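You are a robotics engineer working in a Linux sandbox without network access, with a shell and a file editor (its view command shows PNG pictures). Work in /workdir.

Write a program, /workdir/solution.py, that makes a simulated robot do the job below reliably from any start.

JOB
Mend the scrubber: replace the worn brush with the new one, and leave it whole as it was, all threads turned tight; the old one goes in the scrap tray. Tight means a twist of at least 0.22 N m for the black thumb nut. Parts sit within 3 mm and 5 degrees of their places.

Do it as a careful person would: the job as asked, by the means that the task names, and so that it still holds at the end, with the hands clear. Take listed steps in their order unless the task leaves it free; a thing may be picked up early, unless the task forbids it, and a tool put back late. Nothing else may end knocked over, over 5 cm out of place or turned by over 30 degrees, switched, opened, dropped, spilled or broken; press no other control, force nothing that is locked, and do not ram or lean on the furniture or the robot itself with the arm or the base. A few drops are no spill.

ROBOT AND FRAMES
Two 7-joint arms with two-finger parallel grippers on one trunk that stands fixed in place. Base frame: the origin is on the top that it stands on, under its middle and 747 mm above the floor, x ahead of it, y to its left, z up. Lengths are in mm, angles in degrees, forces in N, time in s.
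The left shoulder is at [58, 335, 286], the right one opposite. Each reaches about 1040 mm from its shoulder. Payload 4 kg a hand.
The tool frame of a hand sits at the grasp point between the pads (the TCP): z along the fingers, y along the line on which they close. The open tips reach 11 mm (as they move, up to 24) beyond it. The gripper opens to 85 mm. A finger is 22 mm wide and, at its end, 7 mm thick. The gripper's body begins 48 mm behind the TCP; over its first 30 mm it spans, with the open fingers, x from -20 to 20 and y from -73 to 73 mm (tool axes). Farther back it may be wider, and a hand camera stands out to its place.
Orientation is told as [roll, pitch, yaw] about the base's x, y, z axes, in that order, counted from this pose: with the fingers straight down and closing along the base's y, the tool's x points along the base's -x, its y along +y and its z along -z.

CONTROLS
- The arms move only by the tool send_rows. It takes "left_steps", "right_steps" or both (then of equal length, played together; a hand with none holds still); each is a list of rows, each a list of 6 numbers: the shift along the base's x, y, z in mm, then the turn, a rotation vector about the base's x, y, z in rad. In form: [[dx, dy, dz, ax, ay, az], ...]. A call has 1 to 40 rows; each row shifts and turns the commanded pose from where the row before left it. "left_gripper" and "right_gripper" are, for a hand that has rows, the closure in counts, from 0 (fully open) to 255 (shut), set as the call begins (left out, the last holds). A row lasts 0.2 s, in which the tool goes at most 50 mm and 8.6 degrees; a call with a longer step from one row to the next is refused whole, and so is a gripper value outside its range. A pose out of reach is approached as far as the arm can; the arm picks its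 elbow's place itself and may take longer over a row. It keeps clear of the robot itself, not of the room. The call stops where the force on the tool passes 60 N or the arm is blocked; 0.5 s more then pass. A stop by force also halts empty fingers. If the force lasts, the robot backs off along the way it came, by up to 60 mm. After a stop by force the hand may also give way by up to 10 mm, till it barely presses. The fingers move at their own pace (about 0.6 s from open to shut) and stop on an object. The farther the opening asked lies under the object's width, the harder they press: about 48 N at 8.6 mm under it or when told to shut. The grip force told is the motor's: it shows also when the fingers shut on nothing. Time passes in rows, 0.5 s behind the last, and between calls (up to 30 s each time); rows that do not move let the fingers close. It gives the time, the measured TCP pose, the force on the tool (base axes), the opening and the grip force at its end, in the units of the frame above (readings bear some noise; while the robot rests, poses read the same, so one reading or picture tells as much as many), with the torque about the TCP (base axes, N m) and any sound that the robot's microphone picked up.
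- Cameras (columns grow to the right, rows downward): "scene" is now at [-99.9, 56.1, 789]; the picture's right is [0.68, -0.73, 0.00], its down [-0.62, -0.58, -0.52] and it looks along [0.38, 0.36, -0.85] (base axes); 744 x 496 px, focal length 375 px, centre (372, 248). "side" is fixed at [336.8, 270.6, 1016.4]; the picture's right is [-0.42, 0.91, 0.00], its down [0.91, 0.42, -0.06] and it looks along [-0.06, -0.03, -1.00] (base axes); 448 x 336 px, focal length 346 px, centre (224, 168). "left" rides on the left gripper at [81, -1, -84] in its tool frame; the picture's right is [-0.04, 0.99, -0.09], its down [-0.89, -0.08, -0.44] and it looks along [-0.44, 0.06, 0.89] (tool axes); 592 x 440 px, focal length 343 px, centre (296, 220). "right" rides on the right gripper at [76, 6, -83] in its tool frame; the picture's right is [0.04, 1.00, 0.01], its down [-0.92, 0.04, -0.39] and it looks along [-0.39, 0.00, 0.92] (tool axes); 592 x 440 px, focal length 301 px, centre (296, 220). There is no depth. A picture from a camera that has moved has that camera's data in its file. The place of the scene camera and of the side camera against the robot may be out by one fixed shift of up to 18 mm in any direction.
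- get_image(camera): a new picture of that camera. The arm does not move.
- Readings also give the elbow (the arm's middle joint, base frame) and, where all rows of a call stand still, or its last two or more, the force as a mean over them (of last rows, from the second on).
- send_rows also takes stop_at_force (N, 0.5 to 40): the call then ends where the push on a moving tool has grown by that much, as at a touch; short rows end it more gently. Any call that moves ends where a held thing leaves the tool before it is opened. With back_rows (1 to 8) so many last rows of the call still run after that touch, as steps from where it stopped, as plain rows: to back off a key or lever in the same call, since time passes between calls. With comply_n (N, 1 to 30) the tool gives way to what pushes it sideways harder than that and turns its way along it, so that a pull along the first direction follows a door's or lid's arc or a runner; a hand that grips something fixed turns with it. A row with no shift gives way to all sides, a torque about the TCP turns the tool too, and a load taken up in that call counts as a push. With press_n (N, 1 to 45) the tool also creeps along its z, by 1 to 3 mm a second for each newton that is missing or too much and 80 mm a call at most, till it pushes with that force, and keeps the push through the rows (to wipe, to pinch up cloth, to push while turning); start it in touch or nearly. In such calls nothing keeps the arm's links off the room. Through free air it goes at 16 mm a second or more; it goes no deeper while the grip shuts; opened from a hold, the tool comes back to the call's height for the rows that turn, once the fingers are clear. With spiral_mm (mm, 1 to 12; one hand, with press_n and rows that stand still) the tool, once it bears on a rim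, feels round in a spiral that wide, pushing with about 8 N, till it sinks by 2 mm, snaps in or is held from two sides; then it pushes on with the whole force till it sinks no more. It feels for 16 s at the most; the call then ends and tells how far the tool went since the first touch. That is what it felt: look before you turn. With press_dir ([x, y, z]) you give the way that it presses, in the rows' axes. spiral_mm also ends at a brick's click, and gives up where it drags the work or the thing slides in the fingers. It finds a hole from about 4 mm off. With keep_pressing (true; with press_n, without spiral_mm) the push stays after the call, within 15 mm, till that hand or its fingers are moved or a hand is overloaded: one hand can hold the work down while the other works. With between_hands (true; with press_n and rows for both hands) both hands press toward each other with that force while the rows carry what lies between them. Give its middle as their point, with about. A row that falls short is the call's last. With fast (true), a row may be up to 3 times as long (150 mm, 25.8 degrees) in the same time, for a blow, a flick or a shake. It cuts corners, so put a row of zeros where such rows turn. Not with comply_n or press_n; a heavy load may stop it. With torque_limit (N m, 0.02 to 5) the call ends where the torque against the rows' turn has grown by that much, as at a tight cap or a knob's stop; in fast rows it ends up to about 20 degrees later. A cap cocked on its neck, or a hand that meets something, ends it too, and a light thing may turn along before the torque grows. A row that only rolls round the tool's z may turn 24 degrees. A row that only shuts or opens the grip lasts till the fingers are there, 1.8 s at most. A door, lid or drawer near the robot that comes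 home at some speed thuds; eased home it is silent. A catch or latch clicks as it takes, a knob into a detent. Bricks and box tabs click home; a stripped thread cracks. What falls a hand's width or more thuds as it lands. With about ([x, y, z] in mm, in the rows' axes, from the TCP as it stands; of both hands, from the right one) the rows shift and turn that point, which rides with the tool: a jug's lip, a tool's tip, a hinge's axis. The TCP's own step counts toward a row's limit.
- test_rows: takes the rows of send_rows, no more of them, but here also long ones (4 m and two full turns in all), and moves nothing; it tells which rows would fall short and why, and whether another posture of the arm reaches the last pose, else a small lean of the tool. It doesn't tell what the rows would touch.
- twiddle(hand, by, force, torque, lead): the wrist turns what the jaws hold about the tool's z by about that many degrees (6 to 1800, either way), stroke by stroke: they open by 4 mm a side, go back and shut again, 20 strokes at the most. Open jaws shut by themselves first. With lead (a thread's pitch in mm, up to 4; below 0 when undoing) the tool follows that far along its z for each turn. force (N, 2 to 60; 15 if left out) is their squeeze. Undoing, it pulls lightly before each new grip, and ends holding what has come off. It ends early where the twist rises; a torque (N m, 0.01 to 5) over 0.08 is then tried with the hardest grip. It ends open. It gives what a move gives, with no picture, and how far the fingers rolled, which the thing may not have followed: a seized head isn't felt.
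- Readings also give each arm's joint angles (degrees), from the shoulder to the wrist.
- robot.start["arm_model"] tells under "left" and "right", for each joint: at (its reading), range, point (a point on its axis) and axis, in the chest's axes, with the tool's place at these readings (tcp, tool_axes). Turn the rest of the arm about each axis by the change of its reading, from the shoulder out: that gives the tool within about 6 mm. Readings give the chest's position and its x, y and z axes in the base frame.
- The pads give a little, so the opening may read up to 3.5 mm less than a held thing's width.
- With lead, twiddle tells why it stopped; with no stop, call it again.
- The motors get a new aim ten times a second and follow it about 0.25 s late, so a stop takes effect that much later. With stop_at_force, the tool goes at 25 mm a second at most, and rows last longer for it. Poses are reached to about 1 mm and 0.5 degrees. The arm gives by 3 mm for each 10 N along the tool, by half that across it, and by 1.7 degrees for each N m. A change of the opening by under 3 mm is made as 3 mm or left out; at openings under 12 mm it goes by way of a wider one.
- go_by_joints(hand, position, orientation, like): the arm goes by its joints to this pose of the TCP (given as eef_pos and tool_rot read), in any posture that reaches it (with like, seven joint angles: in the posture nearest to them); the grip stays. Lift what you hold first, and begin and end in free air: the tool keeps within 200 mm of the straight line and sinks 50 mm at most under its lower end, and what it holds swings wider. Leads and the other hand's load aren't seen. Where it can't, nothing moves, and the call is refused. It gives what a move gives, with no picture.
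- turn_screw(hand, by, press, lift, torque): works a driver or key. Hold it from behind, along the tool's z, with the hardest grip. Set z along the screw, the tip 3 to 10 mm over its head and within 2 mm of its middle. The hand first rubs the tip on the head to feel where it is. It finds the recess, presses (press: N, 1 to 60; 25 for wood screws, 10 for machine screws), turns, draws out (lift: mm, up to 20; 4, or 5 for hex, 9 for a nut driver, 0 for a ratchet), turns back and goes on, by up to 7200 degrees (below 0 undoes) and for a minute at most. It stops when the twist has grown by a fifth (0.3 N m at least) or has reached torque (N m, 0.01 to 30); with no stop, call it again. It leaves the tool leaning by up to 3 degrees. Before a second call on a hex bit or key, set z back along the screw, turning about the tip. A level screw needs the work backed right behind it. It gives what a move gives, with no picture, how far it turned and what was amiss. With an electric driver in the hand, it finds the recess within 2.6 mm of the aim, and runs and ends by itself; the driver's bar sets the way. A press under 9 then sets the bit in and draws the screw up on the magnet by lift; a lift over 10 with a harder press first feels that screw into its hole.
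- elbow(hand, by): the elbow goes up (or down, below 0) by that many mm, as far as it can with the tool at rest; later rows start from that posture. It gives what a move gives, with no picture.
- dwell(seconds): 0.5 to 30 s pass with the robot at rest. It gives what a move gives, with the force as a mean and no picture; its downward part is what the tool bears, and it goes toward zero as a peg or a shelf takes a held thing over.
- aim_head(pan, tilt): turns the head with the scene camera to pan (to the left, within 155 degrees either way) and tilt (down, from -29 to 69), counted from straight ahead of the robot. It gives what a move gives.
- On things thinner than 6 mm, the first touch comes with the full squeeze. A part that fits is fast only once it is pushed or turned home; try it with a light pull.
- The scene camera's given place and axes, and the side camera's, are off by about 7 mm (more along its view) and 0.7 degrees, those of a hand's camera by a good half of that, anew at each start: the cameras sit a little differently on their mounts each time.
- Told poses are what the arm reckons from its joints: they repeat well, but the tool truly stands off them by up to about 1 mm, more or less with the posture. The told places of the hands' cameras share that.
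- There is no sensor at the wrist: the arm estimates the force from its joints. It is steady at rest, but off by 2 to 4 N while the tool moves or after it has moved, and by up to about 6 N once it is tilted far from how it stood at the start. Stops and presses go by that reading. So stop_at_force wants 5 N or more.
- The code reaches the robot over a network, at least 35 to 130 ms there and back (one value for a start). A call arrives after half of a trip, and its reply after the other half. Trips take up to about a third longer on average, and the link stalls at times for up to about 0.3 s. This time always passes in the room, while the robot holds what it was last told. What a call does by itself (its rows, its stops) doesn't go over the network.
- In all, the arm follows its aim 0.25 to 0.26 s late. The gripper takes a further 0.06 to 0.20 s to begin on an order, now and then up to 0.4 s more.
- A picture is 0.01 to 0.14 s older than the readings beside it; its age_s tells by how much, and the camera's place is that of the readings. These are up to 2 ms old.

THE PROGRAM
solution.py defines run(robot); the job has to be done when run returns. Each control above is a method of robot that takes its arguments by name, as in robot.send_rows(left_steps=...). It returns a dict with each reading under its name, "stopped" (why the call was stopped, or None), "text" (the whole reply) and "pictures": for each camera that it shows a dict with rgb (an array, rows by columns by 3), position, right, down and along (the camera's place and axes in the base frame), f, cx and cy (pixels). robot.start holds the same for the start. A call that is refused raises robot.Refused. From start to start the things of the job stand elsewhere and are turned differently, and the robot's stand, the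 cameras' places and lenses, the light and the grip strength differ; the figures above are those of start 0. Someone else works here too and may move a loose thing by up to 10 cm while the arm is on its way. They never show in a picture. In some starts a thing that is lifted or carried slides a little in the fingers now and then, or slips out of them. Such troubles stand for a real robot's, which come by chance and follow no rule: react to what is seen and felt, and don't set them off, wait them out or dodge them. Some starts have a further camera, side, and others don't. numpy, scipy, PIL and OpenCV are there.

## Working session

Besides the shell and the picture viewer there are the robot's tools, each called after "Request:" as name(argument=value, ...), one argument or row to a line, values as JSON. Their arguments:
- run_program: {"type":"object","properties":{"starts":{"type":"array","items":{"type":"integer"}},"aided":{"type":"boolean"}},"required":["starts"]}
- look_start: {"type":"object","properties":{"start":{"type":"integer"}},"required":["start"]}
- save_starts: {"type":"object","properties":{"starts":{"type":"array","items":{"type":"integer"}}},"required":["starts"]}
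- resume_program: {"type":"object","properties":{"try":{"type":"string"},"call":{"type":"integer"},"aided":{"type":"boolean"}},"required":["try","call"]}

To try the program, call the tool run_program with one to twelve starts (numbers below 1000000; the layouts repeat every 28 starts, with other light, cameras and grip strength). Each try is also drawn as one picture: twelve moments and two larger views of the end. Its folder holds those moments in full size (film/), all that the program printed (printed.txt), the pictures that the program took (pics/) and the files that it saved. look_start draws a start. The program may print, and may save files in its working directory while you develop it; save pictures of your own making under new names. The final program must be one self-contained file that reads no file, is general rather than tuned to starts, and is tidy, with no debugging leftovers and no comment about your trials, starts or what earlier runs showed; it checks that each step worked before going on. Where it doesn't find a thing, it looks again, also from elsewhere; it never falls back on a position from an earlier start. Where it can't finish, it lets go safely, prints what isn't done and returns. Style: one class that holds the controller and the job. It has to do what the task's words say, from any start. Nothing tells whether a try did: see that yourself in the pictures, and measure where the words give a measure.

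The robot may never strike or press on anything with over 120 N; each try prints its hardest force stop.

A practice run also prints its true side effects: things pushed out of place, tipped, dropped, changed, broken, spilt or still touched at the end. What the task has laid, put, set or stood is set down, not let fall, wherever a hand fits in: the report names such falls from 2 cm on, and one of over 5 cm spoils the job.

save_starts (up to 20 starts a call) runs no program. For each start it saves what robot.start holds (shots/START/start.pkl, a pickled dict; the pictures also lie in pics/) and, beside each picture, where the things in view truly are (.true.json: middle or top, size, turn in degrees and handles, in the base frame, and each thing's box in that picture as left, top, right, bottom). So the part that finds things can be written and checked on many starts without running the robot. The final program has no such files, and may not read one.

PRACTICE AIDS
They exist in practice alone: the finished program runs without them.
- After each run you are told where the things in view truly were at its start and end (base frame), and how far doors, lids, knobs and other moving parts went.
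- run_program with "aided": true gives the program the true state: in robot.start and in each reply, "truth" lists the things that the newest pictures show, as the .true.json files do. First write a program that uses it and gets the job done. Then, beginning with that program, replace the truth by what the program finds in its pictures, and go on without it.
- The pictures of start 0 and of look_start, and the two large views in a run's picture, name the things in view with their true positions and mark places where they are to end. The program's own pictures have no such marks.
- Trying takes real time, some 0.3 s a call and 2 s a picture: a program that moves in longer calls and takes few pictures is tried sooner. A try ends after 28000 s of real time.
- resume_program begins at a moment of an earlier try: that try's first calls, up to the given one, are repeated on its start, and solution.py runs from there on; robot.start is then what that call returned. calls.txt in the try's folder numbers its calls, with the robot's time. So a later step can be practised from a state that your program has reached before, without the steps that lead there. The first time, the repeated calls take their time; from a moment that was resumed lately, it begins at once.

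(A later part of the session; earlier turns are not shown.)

```bash
cd /workdir && sed -n 460,900p core.py
```

```text
            fit = cv2.filter2D(flat, -1, bar) / np.sqrt(cv2.blur(flat**2, bar.shape[::-1]) - mean**2 + 0.03)
            fit = cv2.dilate(fit, np.ones((3, 3)))
            dark_middle = np.minimum(mean[:-2 * gap], mean[2 * gap:]) - cv2.blur(flat, (40, 30))[gap:-gap]
            score = np.minimum(fit[:-2 * gap], fit[2 * gap:]) + 0.3 * dark_middle.clip(-1, 0.8)
            _, top, _, (column, row) = cv2.minMaxLoc(score)
            if top > best[0]:
                best = top, frame(apply(plane, [column, row + gap, 0]), yaw), scale
        return best

    def overviews(self):
        """Batches of wide pictures: those at hand first, then new ones from other places."""
        yield [self.picture(data) for data in self.robot.start["pictures"].values()]
        pan = self.robot.start["head pan, tilt"][0]
        for hand in ("left", "right") if pan > 0 else ("right", "left"):
            self.use(hand)
            self.rise(400)
            high = self.aim
            for heading in np.sign(self.attitude(high)[1]) * np.array([100, 10, -80]):
                self.use(hand)
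                self.swing(frame(high[:3, 3], bearing(self.wrist(high)) + heading) @ FINGERS_DOWN)
                yield [self.photo()]
            self.stow(hand)
        for pan in (pan, -60, 0, 60):
            self.robot.aim_head(pan=pan, tilt=50)
            yield [self.picture(self.robot.get_image(camera="scene")["pictures"]["scene"])]

    def find_scrubber(self):
        """Find the scrubber and bring the nearer arm over it. Gives its nuts' rough places."""
        for shots in self.overviews():
            score, pose, _ = max((self.match_scrubber(shot, [400, 0, BAR_TOP], 900) for shot in shots),
                                 key=lambda match: match[0])
            if score < 0.72:
                continue
            worker, idler = ("left", "right") if pose[1, 3] > 0 else ("right", "left")
            self.stow(idler)
            self.use(worker)
            self.rise(380)
            shot = self.look_at(pose[:3, 3], 350)
            score, pose, self.scale = self.match_scrubber(shot, pose[:3, 3], 330)
            corners = grid([-STUD_SPAN / 2, STUD_SPAN / 2], [-BAR_SPAN / 2, BAR_SPAN / 2], NUT_TOP - BAR_TOP)
            nuts = apply(pose, corners.reshape(4, 3) * self.scale)
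            if sum(self.hole_near(shot, frame(nut), 14) is not None for nut in nuts) >= 2:
                return nuts
        raise RuntimeError("the scrubber was not found")

    def calibrate(self, nuts):
        """From views all round, solve for the nuts' places and for how the camera sits on the hand."""
        shots, sightings = [], []
        middle, first, second = nuts.mean(0), nuts[:2].mean(0), nuts[2:].mean(0)
        for view in ((middle, 380, -40, -15), (middle, 255, -125), (first, 170, -85, -20), (second, 180, -85),
                     (middle, 255, 0, 0, 20), (middle, 255, 0, 0, -20), (middle, 380, 40, -15), (middle, 255, 125),
                     (first, 180, 85), (second, 170, 85, -20)):
            self.travel(self.within_reach(self.aimed(*view)))
            shots.append(self.photo())
            for index, nut in enumerate(nuts):
                hole = self.hole_near(shots[-1], frame(nut), 26)
                if hole:
                    sightings.append((shots[-1], index, self.project(shots[-1], hole.at)))
        if min(sum(seen[1] == index for seen in sightings) for index in range(4)) < 4:
            raise RuntimeError("the nuts were not seen from enough sides")

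        def errors(guess):
            mount, places = frame(guess[:3], *guess[3:6]), guess[6:].reshape(4, 3)
            return np.concatenate([self.project(Record(eye=shot.eye @ mount, lens=shot.lens), places[index]) - pixel
                                   for shot, index, pixel in sightings] + [guess[:3] / 8, guess[3:6]])

        fit = least_squares(errors, np.append(np.zeros(6), nuts), loss="soft_l1", f_scale=0.5)
        if np.percentile(abs(fit.fun), 85) > 2.0:
            raise RuntimeError("the views of the scrubber do not agree")
        correction = frame(fit.x[:3], *fit.x[3:6])
        self.mount_error = self.mount_error @ correction
        for shot in shots:
            shot.eye = shot.eye @ correction
        return fit.x[6:].reshape(4, 3), shots

    def goldness(self, shots, brush_pose):
        """How golden a brush's bristles are; worn ones are grey."""
        points = apply(brush_pose, grid(np.arange(-35, 36), np.arange(17, 25), -12) * self.scale)
        tones = np.concatenate([self.tones(shot, points)[self.visible(shot, points)] for shot in shots])
        return np.percentile(tones[:, 0] - tones[:, 2], 75)

    def measure_scrubber(self):
        """Set up the scrubber's frame, its scale and its parts, and tell the worn side from the good one."""
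        nuts, shots = self.calibrate(self.find_scrubber())
        across = nuts[2:].mean(0) - nuts[:2].mean(0)
        self.scale = norm(across) / BAR_SPAN
        self.bench = np.sort(nuts[:, 2])[1] - NUT_TOP * self.scale
        bases = [at_height(frame(nuts.mean(0), bearing(across) + turn), self.bench) for turn in (-90, 90)]
        gold = [self.goldness(shots, base @ frame(self.scale * np.array([0, -BAR_SPAN / 2, BRUSH_TOP])))
                for base in bases]
        if abs(gold[0] - gold[1]) < 0.15:
            raise RuntimeError("the worn brush cannot be told from the good one")
        self.base, nuts = (bases[0], nuts) if gold[0] < gold[1] else (bases[1], nuts[::-1])
        self.studs = apply(inv(self.base), nuts) * [1, 1, 0]
        self.nuts = [self.part("thumb nut", (30, 30, 18), NUT_TOP, frame(nut)) for nut in nuts]
        self.bar = self.part("clamp bar", (164, 26, 10), BAR_TOP, self.seat(BAR_TOP))
        self.worn = self.part("worn brush", (164, 40, 58), BRUSH_TOP, self.seat(BRUSH_TOP))
        self.new = self.part("new brush", (164, 52, 58), BRUSH_TOP, None)
        self.parts = self.nuts + [self.bar, self.worn, self.new]
        shot = self.look_at(nuts[2:].mean(0), 170)
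        holes = [self.hole_near(shot, nut.pose, 4) for nut in self.nuts[2:]]
        if not all(holes):
            raise RuntimeError("the scrubber did not stay where it was measured")
        self.landmarks = apply(inv(self.base), [hole.at for hole in holes])
        self.landmark_view = inv(self.base) @ self.aim

    def part(self, name, size, top, pose):
        """A part of this size, whose top stands at this height when it is in its seat."""
        length, width, height = size
        is_nut = length == width
        back = -width / 2 if is_nut else -13
        corners = np.array([*product((-length / 2, length / 2), (back, back + width), (-height, 0))])
        holes = np.array([[0, 0, 0]] if is_nut else [[-STUD_SPAN / 2, 0, 0], [STUD_SPAN / 2, 0, 0]])
        return Record(name=name, width=width * self.scale, height=height * self.scale, corners=corners * self.scale,
                      holes=holes * self.scale, is_nut=is_nut, is_brush=height > width, top=top,
                      pose=pose, mounted=pose is not None, grasp=None, seen_held=False)

    def seat(self, top, stud=None):
        """The pose of a part with its top at this height: on one stud, or on the worn side's two."""
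        place = self.studs[:2].mean(0) if stud is None else self.studs[stud]
        return self.base @ frame(place + top * self.scale * UP, bearing(self.studs[1] - self.studs[0]))

    def over_studs(self, part, pose):
        """Whether at this pose each of a part's holes is in line with a stud of the worn side."""
        offsets = apply(inv(self.base) @ pose, part.holes)[:, None] - self.studs[:2]
        return bool((norm(offsets[..., :2], axis=2).min(1) < 5).all())

    def track_scrubber(self):
        """Follow any shift of the loose scrubber by the two nuts that stay on it."""
        for reach in (12, 130, 12, 130, 12):
            expected = apply(self.base, self.landmarks)
            view = self.base @ self.landmark_view
            if reach < 50 and np.isfinite(self.strain(view)):
                self.travel(view, None if self.held else OPEN)
                shot = self.photo()
            else:
                shot = self.look_at(expected.mean(0), 160 + reach)
            holes = self.find_holes(shot, frame(expected.mean(0)), STUD_SPAN * self.scale / 2 + reach)
            pairs = [np.array([a.at, b.at]) for a, b in product(holes, holes)
                     if abs(norm(a.at - b.at) - norm(expected[0] - expected[1])) < 1.2]
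            if not pairs:
                continue
            seen = min(pairs, key=lambda pair: norm(pair - expected))
            turn = bearing(seen[1] - seen[0]) - bearing(expected[1] - expected[0])
            shift = frame(seen.mean(0), turn) @ frame(-expected.mean(0))
            self.base = shift @ self.base
            for part in self.parts:
                if part.mounted:
                    part.pose = shift @ part.pose
            if reach < 50:
                return
        raise RuntimeError("the scrubber was not found again")

    # ---------------------------------------------------------------- the bench

    def map_bench(self):
        """Map from above where the bench is bare, where low things lie and where tall ones may stand."""
        shots = [self.look_at(apply(self.base, [0, y, 0]), 450) for y in (260, 0, -280)]
        ticks = np.arange(-MAP_HALF, MAP_HALF, MAP_STEP)
        points = apply(self.base, grid(ticks, ticks))
        beside = (abs(grid(ticks, ticks)[..., :2]) - PLATE_HALF * self.scale).max(2)
        shots += [self.look_at(apply(self.base, [x, -200, 0]), 450) for x in (-120, 120)]
        hues, seen = [], []
        for shot in shots:
            tones = cv2.GaussianBlur(self.tones(shot, points), (0, 0), 1)
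            hues.append(tones[..., [0, 2]] - tones[..., [1]])
            outline = self.project(shot, apply(self.base, self.scrubber_corners())).astype(np.int32)
            view = Record(**{**vars(shot), "clear": cv2.fillConvexPoly(shot.clear.copy(), cv2.convexHull(outline), 0)})
            seen.append(self.visible(view, points))
        hues, seen = np.array(hues), np.array(seen)
        around = hues[seen & (beside > 10) & (beside < 90)]
        top_hue = np.median(around[around.sum(1) <= np.median(around.sum(1))], 0)
        other = seen & (norm(hues - top_hue, axis=3) > 0.16)
        red = hues[..., 0] - top_hue[0] > 0.5
        tall = ((other & ~red).sum(0) > seen.sum(0) / 2) | (~seen.any(0) & (beside > 60))
        tall = cv2.morphologyEx(tall.astype(np.uint8), cv2.MORPH_OPEN, np.ones((9, 9)))
        used = cv2.morphologyEx((other.any(0) | ~seen.any(0)).astype(np.uint8), cv2.MORPH_OPEN, np.ones((2, 2)))
        heights = cv2.dilate(np.maximum(tall * TALL_THING, used * LOW_THING), np.ones((3, 3)))
        self.relief = Record(heights=heights, points=points, corner=self.base @ frame([-MAP_HALF, -MAP_HALF, 0]))
        return shots

    def scrubber_corners(self):
        return np.array([*product(*zip(-PLATE_HALF, PLATE_HALF), (0, NUT_TOP))]) * self.scale

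    def height_at(self, points, but=None):
        """The height over the bench of whatever stands under each point."""
        heights = np.zeros(points.shape[:-1])
        if self.relief:
            cells = np.round(apply(inv(self.relief.corner), points) / MAP_STEP).astype(int)
            cells = cells.clip(0, len(self.relief.heights) - 1)
            heights = self.relief.heights[cells[..., 1], cells[..., 0]]
            things = [part for part in self.parts if part.pose is not None and not part.mounted]
            for thing in things + [self.tray, Record(pose=self.base, corners=self.scrubber_corners())]:
                if thing is not None and thing is not but and thing is not self.held:
                    local = apply(inv(thing.pose), points)[..., :2]
                    over = ((local > thing.corners[0, :2] - 8) & (local < thing.corners[-1, :2] + 8)).all(-1)
                    heights = np.maximum(heights, over * (thing.pose[2, 3] + thing.corners[-1, 2] - self.bench))
        return heights

    def clash(self, pose, opening, but=None):
        """How deep, summed over its outline, the hand would dip into things at this pose."""
        points = apply(pose, self.hand_outline(opening))
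        return np.maximum(self.height_at(points, but) + self.bench - points[:, 2], 0).sum()

    def tall_between(self, start, goal):
        lane = grid(np.arange(40, norm((goal - start)[:2]) - 40, 15), [-70, -35, 0, 35, 70])
        return (self.height_at(apply(frame(start, bearing(goal - start)), lane)) >= TALL_THING).any()

    def parking_places(self, part):
        """Poses for a part on bare bench, the roomy and near ones first."""
        points = self.relief.points
        heights = self.height_at(points, part)
        room, headroom = (cv2.distanceTransform((heights < limit).astype(np.uint8), cv2.DIST_L2, 5) * MAP_STEP
                          for limit in (1, TALL_THING))
        source = self.seat(0)[:3, 3]
        cost = norm(points - source, axis=2) - 2 * np.minimum(room, 60) - np.minimum(headroom, 130)
        cost[(room < part.width / 2 + 15) | (headroom < 60)] = np.inf
        cost, points = cost[::3, ::3].ravel(), points[::3, ::3].reshape(-1, 3)
        footprint = grid(*np.linspace(part.corners[0, :2] - 12, part.corners[-1, :2] + 12, 12).T)
        for index in np.argsort(cost)[:np.isfinite(cost).sum()]:
            if not self.tall_between(source, points[index]):
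                for yaw in range(0, 360, 20):
                    pose = frame(points[index] + part.height * UP, yaw)
                    if not self.height_at(apply(pose, footprint), part).any():
                        yield pose

    def see_tray(self, shot):
        """Look for the scrap tray, a red rectangle. Tells whether the picture shows it whole."""
        ticks = np.arange(-600, 600, 2.0)
        plane = shifted(self.base, TRAY_RIM * UP)
        points = apply(plane, grid(ticks, ticks))
        tones, seen = cv2.GaussianBlur(self.tones(shot, points), (0, 0), 1), self.visible(shot, points)
        for level in (0.5, 0.65, 0.8, 0.95, 0.35):
            red = ((tones[..., 0] - tones[..., 1] > level) & seen).astype(np.uint8)
            red = cv2.morphologyEx(red, cv2.MORPH_OPEN, np.ones((3, 3)))
            for outline in cv2.findContours(red, cv2.RETR_EXTERNAL, cv2.CHAIN_APPROX_SIMPLE)[0]:
                outline = ticks[outline].astype(np.float32)
                centre, sides, yaw = cv2.minAreaRect(outline)
                length, width = max(sides), min(sides)
                if 205 < length < 285 and 125 < width < 180 and cv2.contourArea(outline) > 0.75 * length * width:
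                    corners = np.array([*product((-length / 2, length / 2), (-width / 2, width / 2), (-TRAY_RIM, 0))])
                    self.tray = Record(pose=plane @ frame([*centre, 0], yaw + 90 * (sides[1] > sides[0])),
                                       corners=corners)
                    return True
        return False

    def search_points(self, guess, spacing):
        """Places to look at for a thing: where it should be, round there, then round the scrubber."""
        rings = [apply(frame(middle, yaw), [radius, 0, 0]) for middle, radius in
                 ((guess, spacing), ([*self.base[:2, 3], guess[2]], 300)) for yaw in range(0, 360, 60)]
        return [guess] + [point for point in rings if 150 < norm((point - self.shoulder)[:2]) < 950
                          and self.height_at(point) < TALL_THING]

    def find_tray(self):
        guess = self.tray.pose[:3, 3] if self.tray else apply(self.base, [0, -280, TRAY_RIM])
        if not any(self.see_tray(self.look_at(point, 400)) for point in self.search_points(guess, 120)):
            raise RuntimeError("the scrap tray was not found")

    def in_tray(self, part, pose, margin):
        return (abs(apply(inv(self.tray.pose) @ pose, part.corners)[:, :2]) < self.tray.corners[-1, :2] - margin).all()

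    def tray_places(self, part):
        """Poses for a part on the tray's floor, from the middle outward."""
        offsets = sorted(product((0, -15, 15), (0, -15, 15, -30, 30), (0, -12, 12)), key=norm)
        for (x, y, yaw), flip in product(offsets, (0, 180)):
            pose = self.tray.pose @ frame([x, y, TRAY_FLOOR - TRAY_RIM + part.height], yaw + flip)
            pose = pose @ frame(-part.corners.mean(0) * [1, 1, 0])
            if self.in_tray(part, pose, 14):
                yield pose

    # ---------------------------------------------------------------- finding parts

    def sightings(self, part, shot, centre, reach):
        """Groups of holes in a picture that could be this part's, the nearest to centre first."""
        taken = [hole for other in self.parts if other is not part and other.pose is not None
                 and (other.is_nut or not other.mounted) for hole in apply(other.pose, other.holes)]
        holes = [hole for hole in self.find_holes(shot, frame(centre), reach + part.holes[-1, 0])
                 if all(self.off_ray(hole, point) > 5 for point in taken)]
        pairs = [(a, b) for a, b in combinations(holes, 2)
                 if 0.8 < norm(a.at - b.at) / STUD_SPAN / self.scale < 1.3 and self.one_face(shot, a.at, b.at)]
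        paired = [id(hole) for pair in pairs for hole in pair]
        groups = [(hole,) for hole in holes if id(hole) not in paired] if part.is_nut else pairs
        return sorted(groups, key=lambda group: norm(np.mean([hole.at for hole in group], 0) - centre))

    def one_face(self, shot, start, end):
        """Whether one unbroken face runs from one hole to the other."""
        strip = grid(np.arange(9, norm(end - start) - 9), np.arange(-4, 5))
        tones = self.tones(shot, apply(frame(start, bearing(end - start)), strip)).mean(0)
        return norm(tones[3:] - tones[:-3], axis=1).max() < 0.35

    def pose_from(self, part, points, shot):
        """A part's pose from its holes; the streaky side of a brush is that of its bristles."""
        along = points[-1] - points[0]
        pose = frame(np.mean(points, 0), bearing(along), -np.degrees(np.arcsin(unit(along)[2])))
        if not part.is_brush:
            return pose
        zone = grid(np.arange(-55, 55, 0.7), np.arange(17, 25), -8) * self.scale
        return max((pose, pose @ frame(yaw=180)),
                   key=lambda way: np.median(abs(np.diff(self.tones(shot, apply(way, zone)).mean((0, 2))))))

    def see_part(self, part, reach):
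        """Correct a part's pose from where the hand is. Tells whether the part was there."""
        shot = self.photo()
        if abs(part.pose[2, 0]) > 0.03 or part.is_nut:
            holes = [self.hole_near(shot, part.pose @ frame(hole), reach) for hole in part.holes]
            points = np.array([hole.at for hole in holes]) if all(holes) else None
        else:
            points = None
            for a, b in self.sightings(part, shot, part.pose[:3, 3], reach)[:1]:
                points = a.eye + (np.array([a.at, b.at]) - a.eye) * STUD_SPAN * self.scale / norm(a.at - b.at)
                points = points[np.argsort(points @ part.pose[:3, 0])]
        if points is None or norm(points - apply(part.pose, part.holes), axis=1).max() > reach:
            return False
        turn = 0 if part.is_nut else bearing(points[1] - points[0]) - bearing(part.pose[:3, 0])
        part.pose = frame(points.mean(0), turn) @ shifted(part.pose, -part.pose[:3, 3])
        return True

    def find_part(self, part, guess):
        """Search for a part from guess outward."""
        if not any(self.spot_part(part, point) for point in self.search_points(guess, 130)):
            raise RuntimeError(f"the {part.name} was not found")

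    def spot_part(self, part, point):
        """Look for a part round a point, low and high, and then closely from two places. Tells whether it is there."""
        wide, tried = self.look_at(point, 280), []
        for level in sorted((self.bench + part.height, self.seat(NUT_TOP)[2, 3]), key=lambda z: abs(z - point[2])):
            for group in self.sightings(part, wide, np.append(point[:2], level), 180)[:3]:
                if all(self.off_ray(group[0], hole.at) > 10 for hole in tried):
                    tried += group
                    middle = np.mean([hole.at for hole in group], 0)
                    shots = [self.look_at(middle, 200, aside) for aside in (-0.2, 0.2)] + [wide]
                    if any(self.fix_part(part, middle, *pair) for pair in combinations(shots, 2)):
                        return True
        return False

    def fix_part(self, part, middle, shot, other_shot):
        """Set a part's pose from two pictures. Tells whether both show it."""
        others = self.find_holes(other_shot, frame(middle), 50 + part.holes[-1, 0])
        for holes in self.sightings(part, shot, middle, 35):
            points = [self.second_sight(hole, others) for hole in holes]
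            if any(point is None for point in points):
                continue
            if abs(norm(points[-1] - points[0]) - 2 * part.holes[-1, 0]) < 3:
                pose = self.pose_from(part, points, shot)
                mounted = self.over_studs(part, pose)
                studs_show = mounted and pose[2, 3] < self.seat(STUD_TOP + 3)[2, 3]
                if studs_show and part.is_nut:
                    continue
                if studs_show or abs(pose[2, 0]) < 0.03:
                    pose = frame(pose[:3, 3], bearing(pose[:3, 0]))
                part.pose, part.mounted = at_height(pose, self.seat(part.top)[2, 3]) if studs_show else pose, mounted
                return True
        return False

    def second_sight(self, hole, others):
        """A hole's place in space, if one of the holes of another picture is the same."""
        for other in others:
            point = self.triangulate(hole, other)
            size = hole.size * norm(point - hole.eye) / norm(hole.at - hole.eye)
            parallax = norm(unit(point - hole.eye) - unit(point - other.eye))
            if self.off_ray(hole, point) < 0.8 < size < 1.2 and parallax > 0.15 and 0 < point[2] - self.bench < 140:
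                return point
        return None

    # ---------------------------------------------------------------- handling

    def grasp(self, part, yaw=0.0, pitch=0.0, roll=0.0):
        """The tool's pose in a part's frame, with the finger tips short of the part's underside."""
        depth = 23 + abs(roll) / 8 if part.is_brush else 11
        depth = min(depth, part.height - 3 - 11 * abs(np.sin(np.radians(pitch))))
        tips = frame([0, part.corners[:, 1].mean(), -depth], yaw, pitch, roll)
        return tips @ FINGERS_DOWN @ frame(-self.tip_reach(part.width) * UP)

    @staticmethod
    def loose_opening(part):
        return min(part.width + (22 if part.is_brush else 14), OPEN)

    def effort(self, part, pose):
        return self.strain(pose) + self.clash(pose, self.loose_opening(part), part) / 100

    def best_place(self, part, places, *grasps):
        """The easiest among the first places at which the hand, in each grasp, is clear and within reach."""
        def usable(place):
            return all(np.isfinite(self.strain(place @ grasp))
                       and self.clash(place @ grasp, self.loose_opening(part), part) < 60 * part.is_brush + 1
                       for grasp in grasps)

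        return min(islice(filter(usable, places), 12), default=None,
                   key=lambda place: round(2 * sum(self.strain(place @ grasp) for grasp in grasps)))

    def grasps(self, part, rolls=(0,)):
        """The grasps in which the arm can take a part where it is, easiest first."""
        pitches = (0, 8, -8, 16, -16, 24, -24) + ((-32, -40, -48) if part.is_brush else ())
        options = []
        for yaw, pitch, roll in product(range(0, 360, 20 if part.is_nut else 180), pitches, rolls):
            grasp = self.grasp(part, yaw, pitch, roll)
            cost = self.effort(part, part.pose @ grasp) + abs(pitch) / 8 + abs(roll) / 2
            if not part.mounted:
                cost += self.clash(part.pose @ grasp, self.loose_opening(part), part) / 12
                cost += sum(not apart(part.pose @ grasp, spot, 60) for spot in self.mishap_spots) / 2
            if np.isfinite(cost):
                options.append(Record(cost=cost, pose=grasp, level=self.grasp(part, yaw, pitch), pitch=pitch))
        return sorted(options, key=lambda option: option.cost)

    def pick(self, part, choose):
        """Take a part in the grasp that choose gives, looking first whether it still lies there."""
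        for _ in range(3):
            grasp = choose()
            if grasp is None:
                raise RuntimeError(f"the {part.name} cannot be reached")
            self.travel(self.within_reach(part.pose @ grasp.pose @ frame(-70 * UP)), OPEN)
            if part.mounted or self.see_part(part, 8):
                break
            self.find_part(part, part.pose[:3, 3])
        else:
            raise RuntimeError(f"the {part.name} was not where it was seen")
        goal = part.pose @ grasp.pose
        gap = 32 if part.is_brush else 18
        self.move(goal @ frame(-gap * UP), opening=self.loose_opening(part))
        self.settle(goal @ frame(-gap * UP))
        if self.feel((goal - self.aim)[:3, 3], pace=3) and norm((goal - self.tool)[:3, 3]) > 2.5:
            raise RuntimeError(f"the fingers met something at the {part.name}")
        self.grip(SHUT)
        rolled = not np.allclose(grasp.pose, grasp.level)
        if not -5 < self.opening - part.width < (20 if rolled else 4):
            raise RuntimeError(f"the fingers did not close on the {part.name}")
        slide = apply(inv(part.pose), self.tool[:3, 3]) - grasp.pose[:3, 3]
        self.hold(part, shifted(grasp.level, slide * [1, 0, 1]))
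        if part.mounted:
            self.draw_off(part)
        else:
            if not rolled:
                self.see_held()
            self.move(self.within_reach(shifted(self.aim, 20 * UP)))

    def hold(self, part, grasp):
        self.held, part.grasp, part.seen_held = part, grasp, False

    def held_pose(self):
        return self.tool @ inv(self.held.grasp)
```

```bash
cd /workdir && sed -n 900,1400p core.py
```

```text
    def check_grip(self):
        part = self.held
        if part and (self.opening < part.width - 8 or "left the" in (self.readings["stopped"] or "")):
            part.pose, self.held, self.lost = self.held_pose(), None, part
            raise RuntimeError(f"the {part.name} slipped out of the fingers")

    def find_lost(self):
        """Find the part that has slipped; the studs may hide the holes of one that has slid down them."""
        part, seat = self.lost, self.seat(self.lost.top)
        if part.is_nut or not (part.mounted or self.over_studs(part, part.pose)):
            self.find_part(part, np.append(part.pose[:2, 3], self.bench + part.height))
        elif not self.spot_part(part, seat[:3, 3]):
            part.pose, part.mounted = seat, True
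        self.lost = None

    def see_held(self):
        """Correct the grasp by where the held part's holes show; once seen, they must stay. Tells whether any showed."""
        part, shot, pose = self.held, self.photo(), self.held_pose()
        seen = [(hole, self.hole_near(shot, pose @ frame(hole), 12)) for hole in part.holes]
        model = np.array([hole for hole, found in seen if found])
        found = np.array([apply(inv(pose), found.at) for _, found in seen if found])
        if not len(found):
            return False
        nearest = norm(apply(pose, found) - shot.eye[:3, 3], axis=1).argmin()
        misses, tolerance = norm(found - model, axis=1), 1.2 if part.seen_held else 3.0
        if misses[nearest] > tolerance or misses.max() > tolerance + 2:
            raise RuntimeError(f"the {part.name} does not sit in the fingers as it should")
        part.grasp = inv(frame(found[nearest], bearing(found[-1] - found[0])) @ frame(-model[nearest])) @ part.grasp
        part.seen_held = True
        return True

    def draw_off(self, part):
        """Lift the held part straight off the studs."""
        rise = self.seat(STUD_TOP)[2, 3] + part.height + 8 - self.held_pose()[2, 3]
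        if rise > 1 and self.feel(rise * UP, pace=4, force=12):
            raise RuntimeError(f"the {part.name} sticks on the studs")
        part.mounted = False

    def release(self):
        part = self.held
        part.pose, self.held = self.held_pose(), None
        part.pose = frame(part.pose[:3, 3], bearing(part.pose[:3, 0]))
        self.grip(self.loose_opening(part))
        self.move(self.within_reach(self.aim @ frame(-35 * UP)))

    def set_down(self, places, *next_grasps):
        """Set the held part down at one of the places, and see that it stands there."""
        part = self.held
        place = self.best_place(part, places, part.grasp, *next_grasps)
        if place is None:
            raise RuntimeError(f"there is no room to set the {part.name} down")
        self.travel(shifted(place @ part.grasp, 16 * UP))
        if not self.feel(-30 * UP):
            raise RuntimeError(f"nothing bears the {part.name}")
        self.release()
        self.move(self.within_reach(self.aim @ frame(-35 * UP)), opening=OPEN)
        part.pose = at_height(part.pose, place[2, 3])
        if not self.see_part(part, 15):
            self.find_part(part, place[:3, 3])

    def offer(self, seat):
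        """Line the held part up over its seat, and lower it till it bears. Gives the height it still lacks."""
        part = self.held
        above = at_height(seat, self.seat(STUD_TOP)[2, 3] + part.height + 6)
        self.move(above @ part.grasp)
        if not self.see_held():
            self.move(self.within_reach(shifted(self.aim, 60 * UP)))
            if not self.see_held():
                raise RuntimeError(f"the {part.name} does not show between the fingers")
        self.settle(above @ part.grasp)
        self.feel(-(self.lack(seat) + 7) * UP, pace=1.5)
        if self.lack(seat) > 1.5:
            self.feel(-(self.lack(seat) + 7) * UP, pace=1, force=12)
        return self.lack(seat)

    def lack(self, seat):
        return self.held_pose()[2, 3] - seat[2, 3]

    def grope(self, seat):
        """Feel round with a part that catches on the studs, till it sinks."""
        self.send([self.aim] * 3, press_n=8, spiral_mm=3, press_dir=[0, 0, -1])
        self.aim = self.tool
        self.feel(-(self.lack(seat) + 9) * UP, force=10)

    def slip_on(self, seat):
        """Lower the held brush or bar over the studs till it lies at its seat."""
        part = self.held
        self.travel(at_height(seat, self.seat(STUD_TOP)[2, 3] + part.height + 32) @ part.grasp)
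        self.offer(seat)
        for _ in range(3):
            if self.lack(seat) > 3:
                self.grope(seat)
        if abs(self.lack(seat)) > 3:
            raise RuntimeError(f"the {part.name} did not go onto the studs")
        part.mounted = True

    # ---------------------------------------------------------------- threads

    def plan_strokes(self, stud):
        """The lean of the tool and the range of headings in which a nut is best turned."""
        nut, place = self.nuts[stud], self.seat(NUT_TOP, stud)[:3, 3]
        headings = bearing(place - self.shoulder) + np.arange(-130, 131, 10)
        options = []
        for pitch in (0, 8, -8, 16, -16, 24, -24):
            grasp = self.grasp(nut, 0, pitch)
            costs = [self.effort(nut, frame(place, yaw) @ grasp) + self.strain(frame(place + 15 * UP, yaw) @ grasp)
                     for yaw in headings]
            for first, last in combinations(range(len(headings)), 2):
                if 6 <= last - first <= 20:
                    cost = max(costs[first:last + 1]) + abs(pitch) / 8 + 60 / (last - first)
                    options.append(Record(cost=cost, grasp=grasp, pitch=pitch,
                                          ends=(headings[first], headings[last])))
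        best = min(options, key=lambda option: option.cost)
        if not np.isfinite(best.cost):
            raise RuntimeError("a thumb nut is out of reach")
        return best

    def straddle(self, stud):
        """Put the open fingers round a nut on its stud, midway in their stroke."""
        nut = self.nuts[stud]
        for _ in range(3):
            strokes = self.plan_strokes(stud)
            heading = np.mean(strokes.ends)
            self.travel(self.within_reach(frame(nut.pose[:3, 3] + 50 * UP, heading) @ strokes.grasp), 60)
            if self.see_part(nut, 8):
                goal = frame(nut.pose[:3, 3], heading) @ strokes.grasp
                self.move(shifted(goal, 18 * UP), opening=self.loose_opening(nut))
                if self.feel((goal - self.aim)[:3, 3], pace=3):
                    raise RuntimeError("the fingers met something at a thumb nut")
                return strokes
            self.track_scrubber()
        raise RuntimeError("a thumb nut is not on its stud")

    def sweep(self, nut, strokes, start, end, rise=0.0, press=0.0, **options):
        """Turn the hand about a nut's axis, aiming lower by press."""
        count = int(np.ceil(abs(end - start) / (8 if strokes.pitch else 12))) + 1
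        self.send([frame(nut.pose[:3, 3] + (share * rise - press) * UP, start + share * (end - start)) @ strokes.grasp
                   for share in np.linspace(0, 1, count)], **options)

    def heading_in(self, strokes):
        middle = np.mean(strokes.ends)
        return middle + wrap(bearing(self.tool[:3, 0]) - middle)

    def stroke(self, nut, strokes, start, end, press=0.0, limit=0.36):
        """Turn a nut in a light grip, and learn its true axis from how the hand is led. Tells whether it resisted."""
        self.close_on(nut, nut.width - LIGHT_GRIP)
        before, opening = self.tool @ inv(strokes.grasp), self.opening
        self.sweep(nut, strokes, start, end, LEAD * (end - start) / 360, press, torque_limit=limit)
        after, turned = self.tool @ inv(strokes.grasp), self.heading_in(strokes) - start
        if abs(turned) > 80:
            turn = frame(yaw=turned)[:2, :2]
            axis = np.linalg.solve(np.eye(2) - turn, after[:2, 3] - turn @ before[:2, 3])
            nut.pose = shifted(nut.pose, np.append((axis - nut.pose[:2, 3]).clip(-3, 3) * 0.7, 0))
        nut.pose = shifted(nut.pose, LEAD * turned / 360 * UP)
        return bool(self.readings["stopped"]) or abs(self.opening - opening) > 0.2

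    def close_on(self, nut, opening):
        self.grip(opening)
        if abs(self.opening - nut.width) > 5 or self.reading("finger_force") < 5:
            raise RuntimeError("the fingers did not close on the thumb nut")

    def let_off(self, nut):
        """Open the fingers. Gives the twist that they bore, which is by how much the reading falls."""
        before = self.twist
        self.grip(self.loose_opening(nut))
        return before - self.twist

    def turn_back(self, nut, strokes, heading):
        """Turn the open fingers round a nut to a heading."""
        if self.opening < nut.width + 5:
            self.let_off(nut)
        self.sweep(nut, strokes, self.heading_in(strokes), heading)
        self.trim_aim()

    def unscrew(self, stud):
        """Turn a nut loose, stroke by stroke, till a light pull lifts it off its stud."""
        nut, strokes = self.nuts[stud], self.straddle(stud)
        start, end = strokes.ends
        free_height = self.seat(STUD_TOP - STUD_TIP)[2, 3] + nut.height
        self.turn_back(nut, strokes, start)
        self.close_on(nut, SHUT)
        self.sweep(nut, strokes, start, start + 25)
        for _ in range(int(12 * 360 / (end - start))):
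            self.turn_back(nut, strokes, start)
            self.stroke(nut, strokes, start, end)
            nut.pose = at_height(nut.pose, min(nut.pose[2, 3], free_height))
            if nut.pose[2, 3] > free_height - 3 and self.comes_off(nut):
                self.hold(nut, strokes.grasp)
                return self.draw_off(nut)
        raise RuntimeError("a thumb nut does not come off")

    def comes_off(self, nut):
        """Pull lightly at a nut, and tell whether it follows."""
        self.close_on(nut, SHUT)
        start = at_height(self.aim, self.tool[2, 3])
        for pull in (2.5, 5.0):
            self.send([shifted(start, pull * UP)] * 3)
            if self.tool[2, 3] < start[2, 3] + pull - 1.35:
                self.send([start])
                return False
        return True

    def start_thread(self, stud, strokes):
        """Set the held nut on its stud, give it a first turn, and pull to see that the thread has caught."""
        nut, (end, start) = self.held, strokes.ends
        seat = frame(self.seat(STUD_TOP - STUD_TIP, stud)[:3, 3] + nut.height * UP, start)
        self.travel(frame(seat[:3, 3] + 35 * UP, (start + end) / 2) @ nut.grasp)
        for allowed in (2.0, 0.0, 0.0):
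            lack = self.offer(seat)
            if abs(lack) > 7:
                break
            if lack > allowed:
                self.grope(seat)
            nut.pose, nut.mounted, strokes.grasp = frame(self.held_pose()[:3, 3], start), True, nut.grasp
            self.stroke(nut, strokes, start, end, press=1.5)
            nut.mounted = not self.comes_off(nut)
            if nut.mounted:
                self.held = None
                return
        raise RuntimeError("a thumb nut did not catch its thread")

    def tighten(self, stud, strokes):
        """Run a nut down, and wherever it seems to have reached the bar, try to pull it tight."""
        nut, (end, start) = self.nuts[stud], strokes.ends
        home, resisted = self.seat(NUT_TOP, stud)[2, 3], False
        for _ in range(int(10 * 360 / (start - end)) + 25):
            near = nut.pose[2, 3] < home + 1.2
            if (resisted or near) and self.pull_tight(nut, strokes):
                return self.move(self.within_reach(shifted(self.aim, 35 * UP)))
            self.turn_back(nut, strokes, start)
            if near:
                resisted = self.stroke(nut, strokes, start, max(end, start - 100), press=0.5, limit=TIGHT)
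            else:
                resisted = self.stroke(nut, strokes, start, max(end, start - 100) if resisted else end, press=0.5)
            resisted |= abs(self.let_off(nut)) > TIGHT / 2
            nut.pose = at_height(nut.pose, max(nut.pose[2, 3], home))
        raise RuntimeError("a thumb nut does not get tight")

    def pull_tight(self, nut, strokes):
        """Ease a nut on in the hardest grip, bearing down so that the scrubber stays, and read the twist at each step.

        Tells whether the twist passed the one asked for by more than the readings' noise can account for.
        """
        def turned(angle, press):
            return [frame(nut.pose[:3, 3] - press * UP, start - angle) @ strokes.grasp] * 2

        start, twists = np.mean(strokes.ends) + 15, np.empty(0)
        self.turn_back(nut, strokes, start)
        unloaded = np.mean(self.idle_twists)
        self.close_on(nut, SHUT)
        for angle in range(2, 36, 2):
            self.send(turned(angle, 5))
            twists = np.append(twists, abs(self.twist - unloaded))
            tight = (twists - TIGHT).clip(0).sum() > TWIST_NOISE
            if tight or len(twists) >= 6 and twists[-6:].max() < TWIST_NOISE:
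                break
        self.send(turned(angle + 4, 5) + turned(angle + 4, 0))
        self.let_off(nut)
        return tight

    # ---------------------------------------------------------------- the job

    def survey_bench(self):
        self.relief = None
        if not any(self.see_tray(shot) for shot in self.map_bench()[2:]):
            self.find_tray()

    def find_new_brush(self):
        """Spot the new brush from high up, enter its board in the map as flat, and then look closely."""
        guess = apply(self.base, [0, 290, BOARD_TOP + self.new.height])
        for point in self.search_points(guess, 150):
            for a, b in self.sightings(self.new, self.look_at(point, 370), point, 280):
                if abs(norm(a.at - b.at) / STUD_SPAN / self.scale - 1) < 0.05:
                    middle = (a.at + b.at) / 2
                    board = norm((self.relief.points - middle)[..., :2], axis=2) < 185
                    self.relief.heights[board] = np.minimum(self.relief.heights[board], BOARD_TOP)
                    return self.find_part(self.new, middle)
        raise RuntimeError("the new brush was not found")

    def grasp_toward(self, part, places):
        """The easiest grasp of a part in which it can also be set down at one of the places."""
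        return next((grasp for grasp in self.grasps(part)
                     if self.best_place(part, places(part), grasp.pose) is not None), None)

    def remove_nut(self, stud):
        nut = self.nuts[stud]
        if nut.mounted:
            self.unscrew(stud)
        else:
            self.pick(nut, lambda: self.grasp_toward(nut, self.parking_places))
        axis = nut.pose[:3, 3]
        self.set_down(self.parking_places(nut))
        self.track_scrubber()
        felt = apply(inv(self.base), axis) * [1, 1, 0]
        if norm(felt - self.studs[stud]) < 2.5:
            self.studs[stud] = felt

    def remove_bar(self):
        self.track_scrubber()
        self.pick(self.bar, lambda: self.grasp_toward(self.bar, self.parking_places))
        self.set_down(self.parking_places(self.bar))

    def scrap_worn_brush(self):
        self.track_scrubber()
        self.pick(self.worn, lambda: self.grasp_toward(self.worn, self.tray_places))
        any(self.see_tray(self.look_at(self.tray.pose[:3, 3], 350, aside)) for aside in (0.55, -0.55))
        self.set_down(self.tray_places(self.worn))
        self.find_tray()
        if not self.in_tray(self.worn, self.worn.pose, 0):
            raise RuntimeError("the worn brush is not in the tray")

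    def grasp_for_seat(self, part, seats):
        """The grasp in which taking a part and putting it in one of the seats is easiest."""
        options = [(grasp.cost + self.effort(part, seat @ grasp.pose), grasp)
                   for grasp in self.grasps(part) for seat in seats]
        cost, grasp = min(options, key=lambda option: option[0], default=(np.inf, None))
        return grasp if np.isfinite(cost) else None

    def bring_near(self, part, seat):
        """Fetch a part that lies awkwardly to a place from which it can be put in its seat."""
        fitting = self.grasps(Record(**{**vars(part), "pose": seat, "mounted": True}))[:1]
        if not fitting:
            raise RuntimeError(f"the seat of the {part.name} is out of reach")
        self.pick(part, lambda: next((
            grasp for grasp in self.grasps(part, range(-40, 41, 4) if part.is_brush else (0,))[:12]
            if self.best_place(part, self.parking_places(part), grasp.level, fitting[0].pose) is not None), None))
        self.set_down(self.parking_places(part), fitting[0].pose)

    def fit(self, part):
        """Put the new brush or the bar on the two studs."""
        def seats():
            return [self.seat(part.top) @ frame(yaw=yaw) for yaw in ((0,) if part.is_brush else (0, 180))]

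        if self.grasp_for_seat(part, seats()) is None:
            self.bring_near(part, seats()[0])
        self.track_scrubber()
        self.pick(part, lambda: self.grasp_for_seat(part, seats()))
        self.slip_on(min(seats(), key=lambda seat: self.effort(part, seat @ part.grasp)))
        self.release()

    def fit_nut(self, stud):
        nut = self.nuts[stud]
        self.track_scrubber()
        if nut.mounted:
            strokes = self.straddle(stud)
            if self.comes_off(nut):
                self.hold(nut, strokes.grasp)
                self.draw_off(nut)
        else:
            strokes = self.plan_strokes(stud)
            self.pick(nut, lambda: next((grasp for grasp in self.grasps(nut) if grasp.pitch == strokes.pitch), None))
            nut.grasp = frame(yaw=-bearing(nut.grasp[:3, 0])) @ nut.grasp
        if self.held:
            self.start_thread(stud, strokes)
        self.tighten(stud, strokes)
        self.track_scrubber()
        self.find_part(nut, nut.pose[:3, 3])
        if abs(nut.pose[2, 3] - self.seat(NUT_TOP, stud)[2, 3]) > 3.5:
            self.remove_nut(stud)
            raise RuntimeError("a thumb nut jammed above the bar")

    def check_nut(self, stud):
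        self.tighten(stud, self.straddle(stud))

    def let_go(self):
        """After a mishap: set down what is held, and bring the hand clear."""
        self.aim = self.tool
        if self.held and not self.held.mounted:
            if self.over_studs(self.held, self.held_pose()):
                self.draw_off(self.held)
            self.set_down(self.parking_places(self.held))
        else:
            self.held = None
            self.grip(min(self.opening + 14, OPEN))
            self.move(self.within_reach(at_height(self.aim, max(self.aim[2, 3], self.bench + NUT_TOP) + 50)))

    def attempt(self, step, *arguments):
        """Do one step, starting it afresh after a mishap. Tells whether it got done."""
        for _ in range(5):
            try:
                if self.lost:
                    self.find_lost()
                step(*arguments)
                return True
            except (RuntimeError, self.robot.Refused) as mishap:
                print(f"Mishap: {mishap}.")
                self.mishap_spots.append(self.tool)
            for _ in range(2):
                try:
                    self.let_go()
                    break
                except (RuntimeError, self.robot.Refused) as mishap:
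                    print(f"Mishap while letting go: {mishap}.")
        return False

    def mend(self):
        steps = [("find and measure the scrubber", self.measure_scrubber),
                 ("find the tray and room on the bench", self.survey_bench),
                 ("find the new brush", self.find_new_brush),
                 ("take off the first nut", self.remove_nut, 0),
                 ("take off the second nut", self.remove_nut, 1),
                 ("take off the clamp bar", self.remove_bar),
                 ("put the worn brush in the tray", self.scrap_worn_brush),
                 ("fit the new brush", lambda: self.fit(self.new)),
                 ("fit the clamp bar", lambda: self.fit(self.bar)),
                 ("fit and tighten the first nut", self.fit_nut, 0),
                 ("fit and tighten the second nut", self.fit_nut, 1),
                 ("check that the third nut is tight", self.check_nut, 2),
                 ("check that the fourth nut is tight", self.check_nut, 3)]
        self.use("right")
        while steps and self.attempt(*steps[0][1:]):
            print(f"Done: {steps.pop(0)[0]}.")
        print("Not done: " + "; ".join(step[0] for step in steps) + "." if steps else "The scrubber is mended.")


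def run(robot):
    ScrubberMender(robot).mend()
```

```bash
cd /workdir && cat tools/dev.py tools/replay.py tools/build.sh tools/lg.sh tmp/ed.py tools/tight.py; ls; ls runs 2>/dev/null | tail -40; python3 -c "import pyflakes; print(pyflakes.__version__)"
```

```text
# ======== development wrapper (not part of the final program)
import pickle as _pk, sys as _sys, time as _time, traceback as _tb, zlib as _zl
np.set_printoptions(precision=2, suppress=True, linewidth=200)
def _fmt(v):
    if isinstance(v, np.ndarray) and v.shape == (4, 4):
        return '<%.1f %.1f %.1f y%.1f t%.1f>' % (*v[:3, 3], bearing(v[:3, 0]), np.degrees(np.arccos(min(1, abs(v[2, 2])))))
    if isinstance(v, Record):
        if hasattr(v, 'name'): return v.name + (_fmt(v.pose) if v.pose is not None else '')
        if hasattr(v, 'rgb'): return 'shot'
        return '{' + ' '.join('%s=%s' % (k, _fmt(x)) for k, x in vars(v).items() if k not in ('level', 'corners')) + '}'
    if isinstance(v, np.ndarray) and v.size > 4: return '..'
    if isinstance(v, (list, tuple)): return '[' + ','.join(_fmt(x) for x in v[:4]) + ']'
    if isinstance(v, float): return '%.2f' % v
    if callable(v) or hasattr(v, '__next__'): return '.'
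    return str(v).replace('\n', '')[:160]
class _Spy:
    def __init__(s, robot, log):
        s.r, s.log, s.n = robot, log, 0
        s.start, s.Refused = robot.start, robot.Refused
        s.f = open('replies.pkl', 'wb') if not hasattr(robot, 'offline') else None
        s.dump('start', {}, robot.start)
    def dump(s, name, kw, r):
        if s.f:
            if isinstance(r, dict):
                r = dict(r); r['pictures'] = {c: {**p, 'rgb': None} for c, p in (r.get('pictures') or {}).items()}
            _pk.dump((name, kw, r), s.f); s.f.flush()
    def __getattr__(s, name):
        def call(**kw):
            try: r = getattr(s.r, name)(**kw)
            except s.Refused as e:
                s.dump(name, kw, str(e)); s.log.write('      REFUSED %s %s\n' % (name, e)); raise
            s.n += 1; s.dump(name, kw, r)
            h = s.m.hand
            if name == 'dwell' and 'sound' not in r['text']: s.log.write('      #%d dwell %s %s\n' % (s.n, r[h + '_eef_pos'], r[h + '_tool_rot']))
            elif h + '_eef_pos' in r:
                extra = [l[:170] for l in r['text'].split('\n') if not l.startswith(('left_', 'right_', 'time_s', 'chest', 'head')) and 'joints allow' not in l and 'so far' not in l]
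                extra = [l.split(': the force on the tool changed')[0] for l in extra]
                o = {k: (len(v) if k.endswith('steps') else v) for k, v in kw.items()}
                s.log.write('      #%d t%.0f %s %s %s F%s T%s w%s ff%s q%s %s\n' % (s.n, r['time_s'], list(o.values()) if name == 'send_rows' else name, r[h + '_eef_pos'], r[h + '_tool_rot'], r[h + '_contact_force'], r[h + '_ft_torque'][2], r[h + '_gripper_width'], round(r[h + '_finger_force']), [round(q) for q in r[h + '_joint angles']], extra or ''))
            else: s.log.write('      #%d %s\n' % (s.n, name))
            return r
        return call
_TRACE = '''find_scrubber match_scrubber calibrate goldness track_scrubber see_tray find_part see_part pick see_held set_down slip_on offer grope start_thread plan_strokes
 unscrew comes_off tighten pull_tight bring_near best_place let_go measure_scrubber release stand_up'''.split()
def run(robot):
    log = open('log.txt', 'w', buffering=1)
    spy = _Spy(robot, log); m = spy.m = ScrubberMender(spy); robot_ref.append(m)
    def wrapm(name):
        f = getattr(m, name)
        def g(*a, **k):
            before = _fmt(list(a)); gb = m.held.grasp.copy() if m.held and name == 'see_held' else None
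            t = _time.process_time(); r = f(*a, **k); x = ''
            if name in ('track_scrubber', 'measure_scrubber'): x = 'base' + _fmt(m.base) + ' s%.4f' % m.scale
            if name == 'unscrew': x = _fmt(m.nuts[a[0]]) + ' seat' + _fmt(m.seat(0, a[0]))
            if name == 'calibrate': r0 = r; r = None
            if name == 'calibrate': x = 'mount' + _fmt(m.mount_error)
            if name == 'see_tray' and r: x = _fmt(m.tray.pose) + str(2 * m.tray.corners[-1])
            if name == 'see_held': x = 'moved' + _fmt(gb @ inv(m.held.grasp))
            if name in ('find_part', 'see_part', 'pick'): x = _fmt(a[0]) + (' grasp' + _fmt(a[0].grasp) if name == 'pick' else '')
            log.write('  @%d %s%s -> %s %s\n' % (spy.n, name, before, '' if r is None else _fmt(r), x))
            return r0 if name == 'calibrate' else r
        setattr(m, name, g)
    attempt = m.attempt
    def snap(step, *a):
        with open('state%03d.pkl' % spy.n, 'wb') as f:
            st = {k: v for k, v in vars(m).items() if k not in ('robot', 'readings') and not callable(v)}
            if m.relief: st['relief'] = Record(**{**vars(m.relief), 'points': m.relief.points.astype(np.float32), 'heights': m.relief.heights.astype(np.float32)})
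            f.write(_zl.compress(_pk.dumps(st)))
        return attempt(step, *a)
    m.attempt = snap
    for n in _TRACE:
        if hasattr(m, n): wrapm(n)
    class Tee:
        def write(s, t):
            log.write(('@%d ' % spy.n if t.strip() else '') + t)
            if t.strip() and not t.startswith('Done'): out.write(t + '\n')
        def flush(s): pass
    out = _sys.stdout; _sys.stdout = Tee()
    try: m.mend()
    except Exception: log.write(_tb.format_exc()); out.write(_tb.format_exc()[-600:])
    finally: _sys.stdout = out
robot_ref = []
"""Offline access to a run's pictures, with the readings before each."""
import re, json, glob, sys, numpy as np, cv2, pickle, zlib
sys.path.insert(0, '/workdir')
from core import *
np.set_printoptions(precision=2, suppress=True, linewidth=180)
def pic(f):
    j = json.load(open(f[:-4] + '.json')); j['rgb'] = cv2.imread(f)[..., ::-1].copy(); j['file'] = f; return j
class Run:
    def __init__(s, run):
        s.d = d = sorted(glob.glob('/workdir/runs/%s' % run) or glob.glob('/workdir/runs/%s*' % run))[0]
        files = sorted([f for f in glob.glob(d + '/pics/*.png') if not f.split('/')[-1].startswith('000')], key=lambda f: int(f.split('/')[-1].split('_')[0]))
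        s.P, last, k = {}, dict(w=85.), 0
        for l in open(d + '/log.txt'):
            m = re.match(r'\s+#(\d+) get_image', l)
            if m:
                if k < len(files): s.P[int(m[1])] = (files[k], last)
                k += 1; continue
            m = re.search(r'#\d+ t\d+ .*?(\[[-\d., ]+\]) (\[[-\d., ]+\]) F.* w([\d.]+)', l)
            if m: last = dict(pos=eval(m[1]), rot=eval(m[2]), w=float(m[3]))
            m = re.search(r'#\d+ dwell (\[[-\d., ]+\]) (\[[-\d., ]+\])', l)
            if m: last = dict(pos=eval(m[1]), rot=eval(m[2]), w=last['w'])
        s.hand = 'left' if 'left' in files[-1].split('/')[-1] else 'right'
    def mender(s, n):
        f = [f for f in sorted(glob.glob(s.d + '/state*.pkl')) if int(re.search(r'state(\d+)', f)[1]) <= n][-1]
        m = ScrubberMender(Record(start={}, Refused=KeyError)); vars(m).update(pickle.loads(zlib.decompress(open(f, 'rb').read())))
        m.hand = s.hand
        return m
    def at(s, m, n):
        f, r = s.P[n]; h = s.hand
        m.readings = {h + '_eef_pos': r['pos'], h + '_tool_rot': r['rot'], h + '_gripper_width': r['w'], 'stopped': None, 'text': ''}
        m.robot.dwell = lambda seconds: m.readings
        m.robot.get_image = lambda camera: {'pictures': {h: pic(f)}}
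        return m
    def show(s, ns, cols=3, w=420, out='/workdir/tmp/m1.png'):
        ims = [cv2.putText(cv2.resize(cv2.imread(s.P[n][0]), (w, w * 440 // 592), interpolation=cv2.INTER_AREA), str(n), (5, 20), 0, .6, (0, 255, 255), 2) for n in ns]
        ims += [ims[0] * 0] * (-len(ims) % cols)
        cv2.imwrite(out, np.vstack([np.hstack(ims[i:i + cols]) for i in range(0, len(ims), cols)]))
if __name__ == '__main__':
    r = Run(sys.argv[1]); ns = []
    for a in sys.argv[4:]:
        lo, hi = (a.split('-') * 2)[:2]; ns += [n for n in r.P if int(lo) <= n <= int(hi)]
    r.show(ns, int(sys.argv[2]), int(sys.argv[3]))
cd /workdir; cat core.py tools/dev.py > solution.py; python3 -c "import solution"
# usage: lg.sh RUN from to [all]  -> traced lines (and calls) between two call numbers
awk -v a=$2 -v b=$3 -v all=$4 '{ if (match($0,/[@#][0-9]+/)) n=substr($0,RSTART+1,RLENGTH-1)+0; if (n>=a && n<=b && $0 !~ /dwell|get_image|match_scrubber|set_down|release\[/ && (all!="" || $0 !~ /^      #/)) print }' /workdir/runs/$1*/log.txt | sed -e 's/^ *//' -e 's/, /,/g' -e 's/ t0.0>/>/g' -e 's/; the commanded pose is now the measured one//' -e 's/thumb //g' -e 's/..hardest press.*so far: [0-9]*.//' -e 's/stopped in row/row/' -e 's/ (right hand)//' -e 's/ (left hand)//' -e 's/the torque grew by the amount asked/TQ/' | cut -c1-${W:-170}
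def edit(pairs, path='/workdir/core.py'):
    s = open(path).read()
    for a, b in pairs:
        assert s.count(a) == 1, (s.count(a), a)
        s = s.replace(a, b)
    open(path, 'w').write(s)
"""usage: tight.py RUNGLOB -> last strokes and pulls of each tightening"""
import sys,glob,re; sys.path.insert(0,'/workdir/tools')
from calls import calls
for d in sorted(glob.glob('/workdir/runs/%s*'%sys.argv[1])):
    run=d.split('/')[-1]; C,tr=calls(run); P=0
    b=[t for n,t in tr if t.startswith('measure_s')][0]; home=float(b.split()[4])+97*float(b.split(' s')[-1])
    for i,(n,t) in enumerate(tr):
        if t.startswith('pull_tight'):
            P+=1
            if 'True' in t:
                k=n-1
                while not C[k]['a'].startswith('[255'): k-=1
                I=[C[j]['T'] for j in range(k) if j in C and C[j]['ff']<2 and not C[j]['a'].startswith('go')][-8:]; u=sum(I)/8
                z=[float(x.split('->')[1].split()[3])-home for _,x in tr[i:i+5] if x.startswith('find_part')]
                print(run[9:],'@%d'%n,'pulls',P,'u%.2f |'%u,*['%d'%round(100*(C[j]['T']-u)) for j in range(k+1,n) if j in C],'| dz%.1f'%z[0] if z else ''); P=0
core.py
pics
runs
shots
solution.py
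start0
tmp
tools
016_start30
016_start37
016_start38
016_start39
016_start40
016_start41
016_start44
016_start52
016_start54
016_start55
016_start59
016_start70
017_start54
017_start55
017_start70
018_start43
018_start44
018_start52
018_start54
019_start45
019_start46
019_start47
019_start49
019_start50
019_start51
019_start53
019_start57
019_start62
020_start117
020_start58
020_start60
020_start63
020_start64
020_start65
020_start67
020_start68
020_start83
020_start84
020_start87
020_start98Traceback (most recent call last):
  File "<string>", line 1, in <module>
    import pyflakes; print(pyflakes.__version__)
    ^^^^^^^^^^^^^^^
ModuleNotFoundError: No module named 'pyflakes'
```

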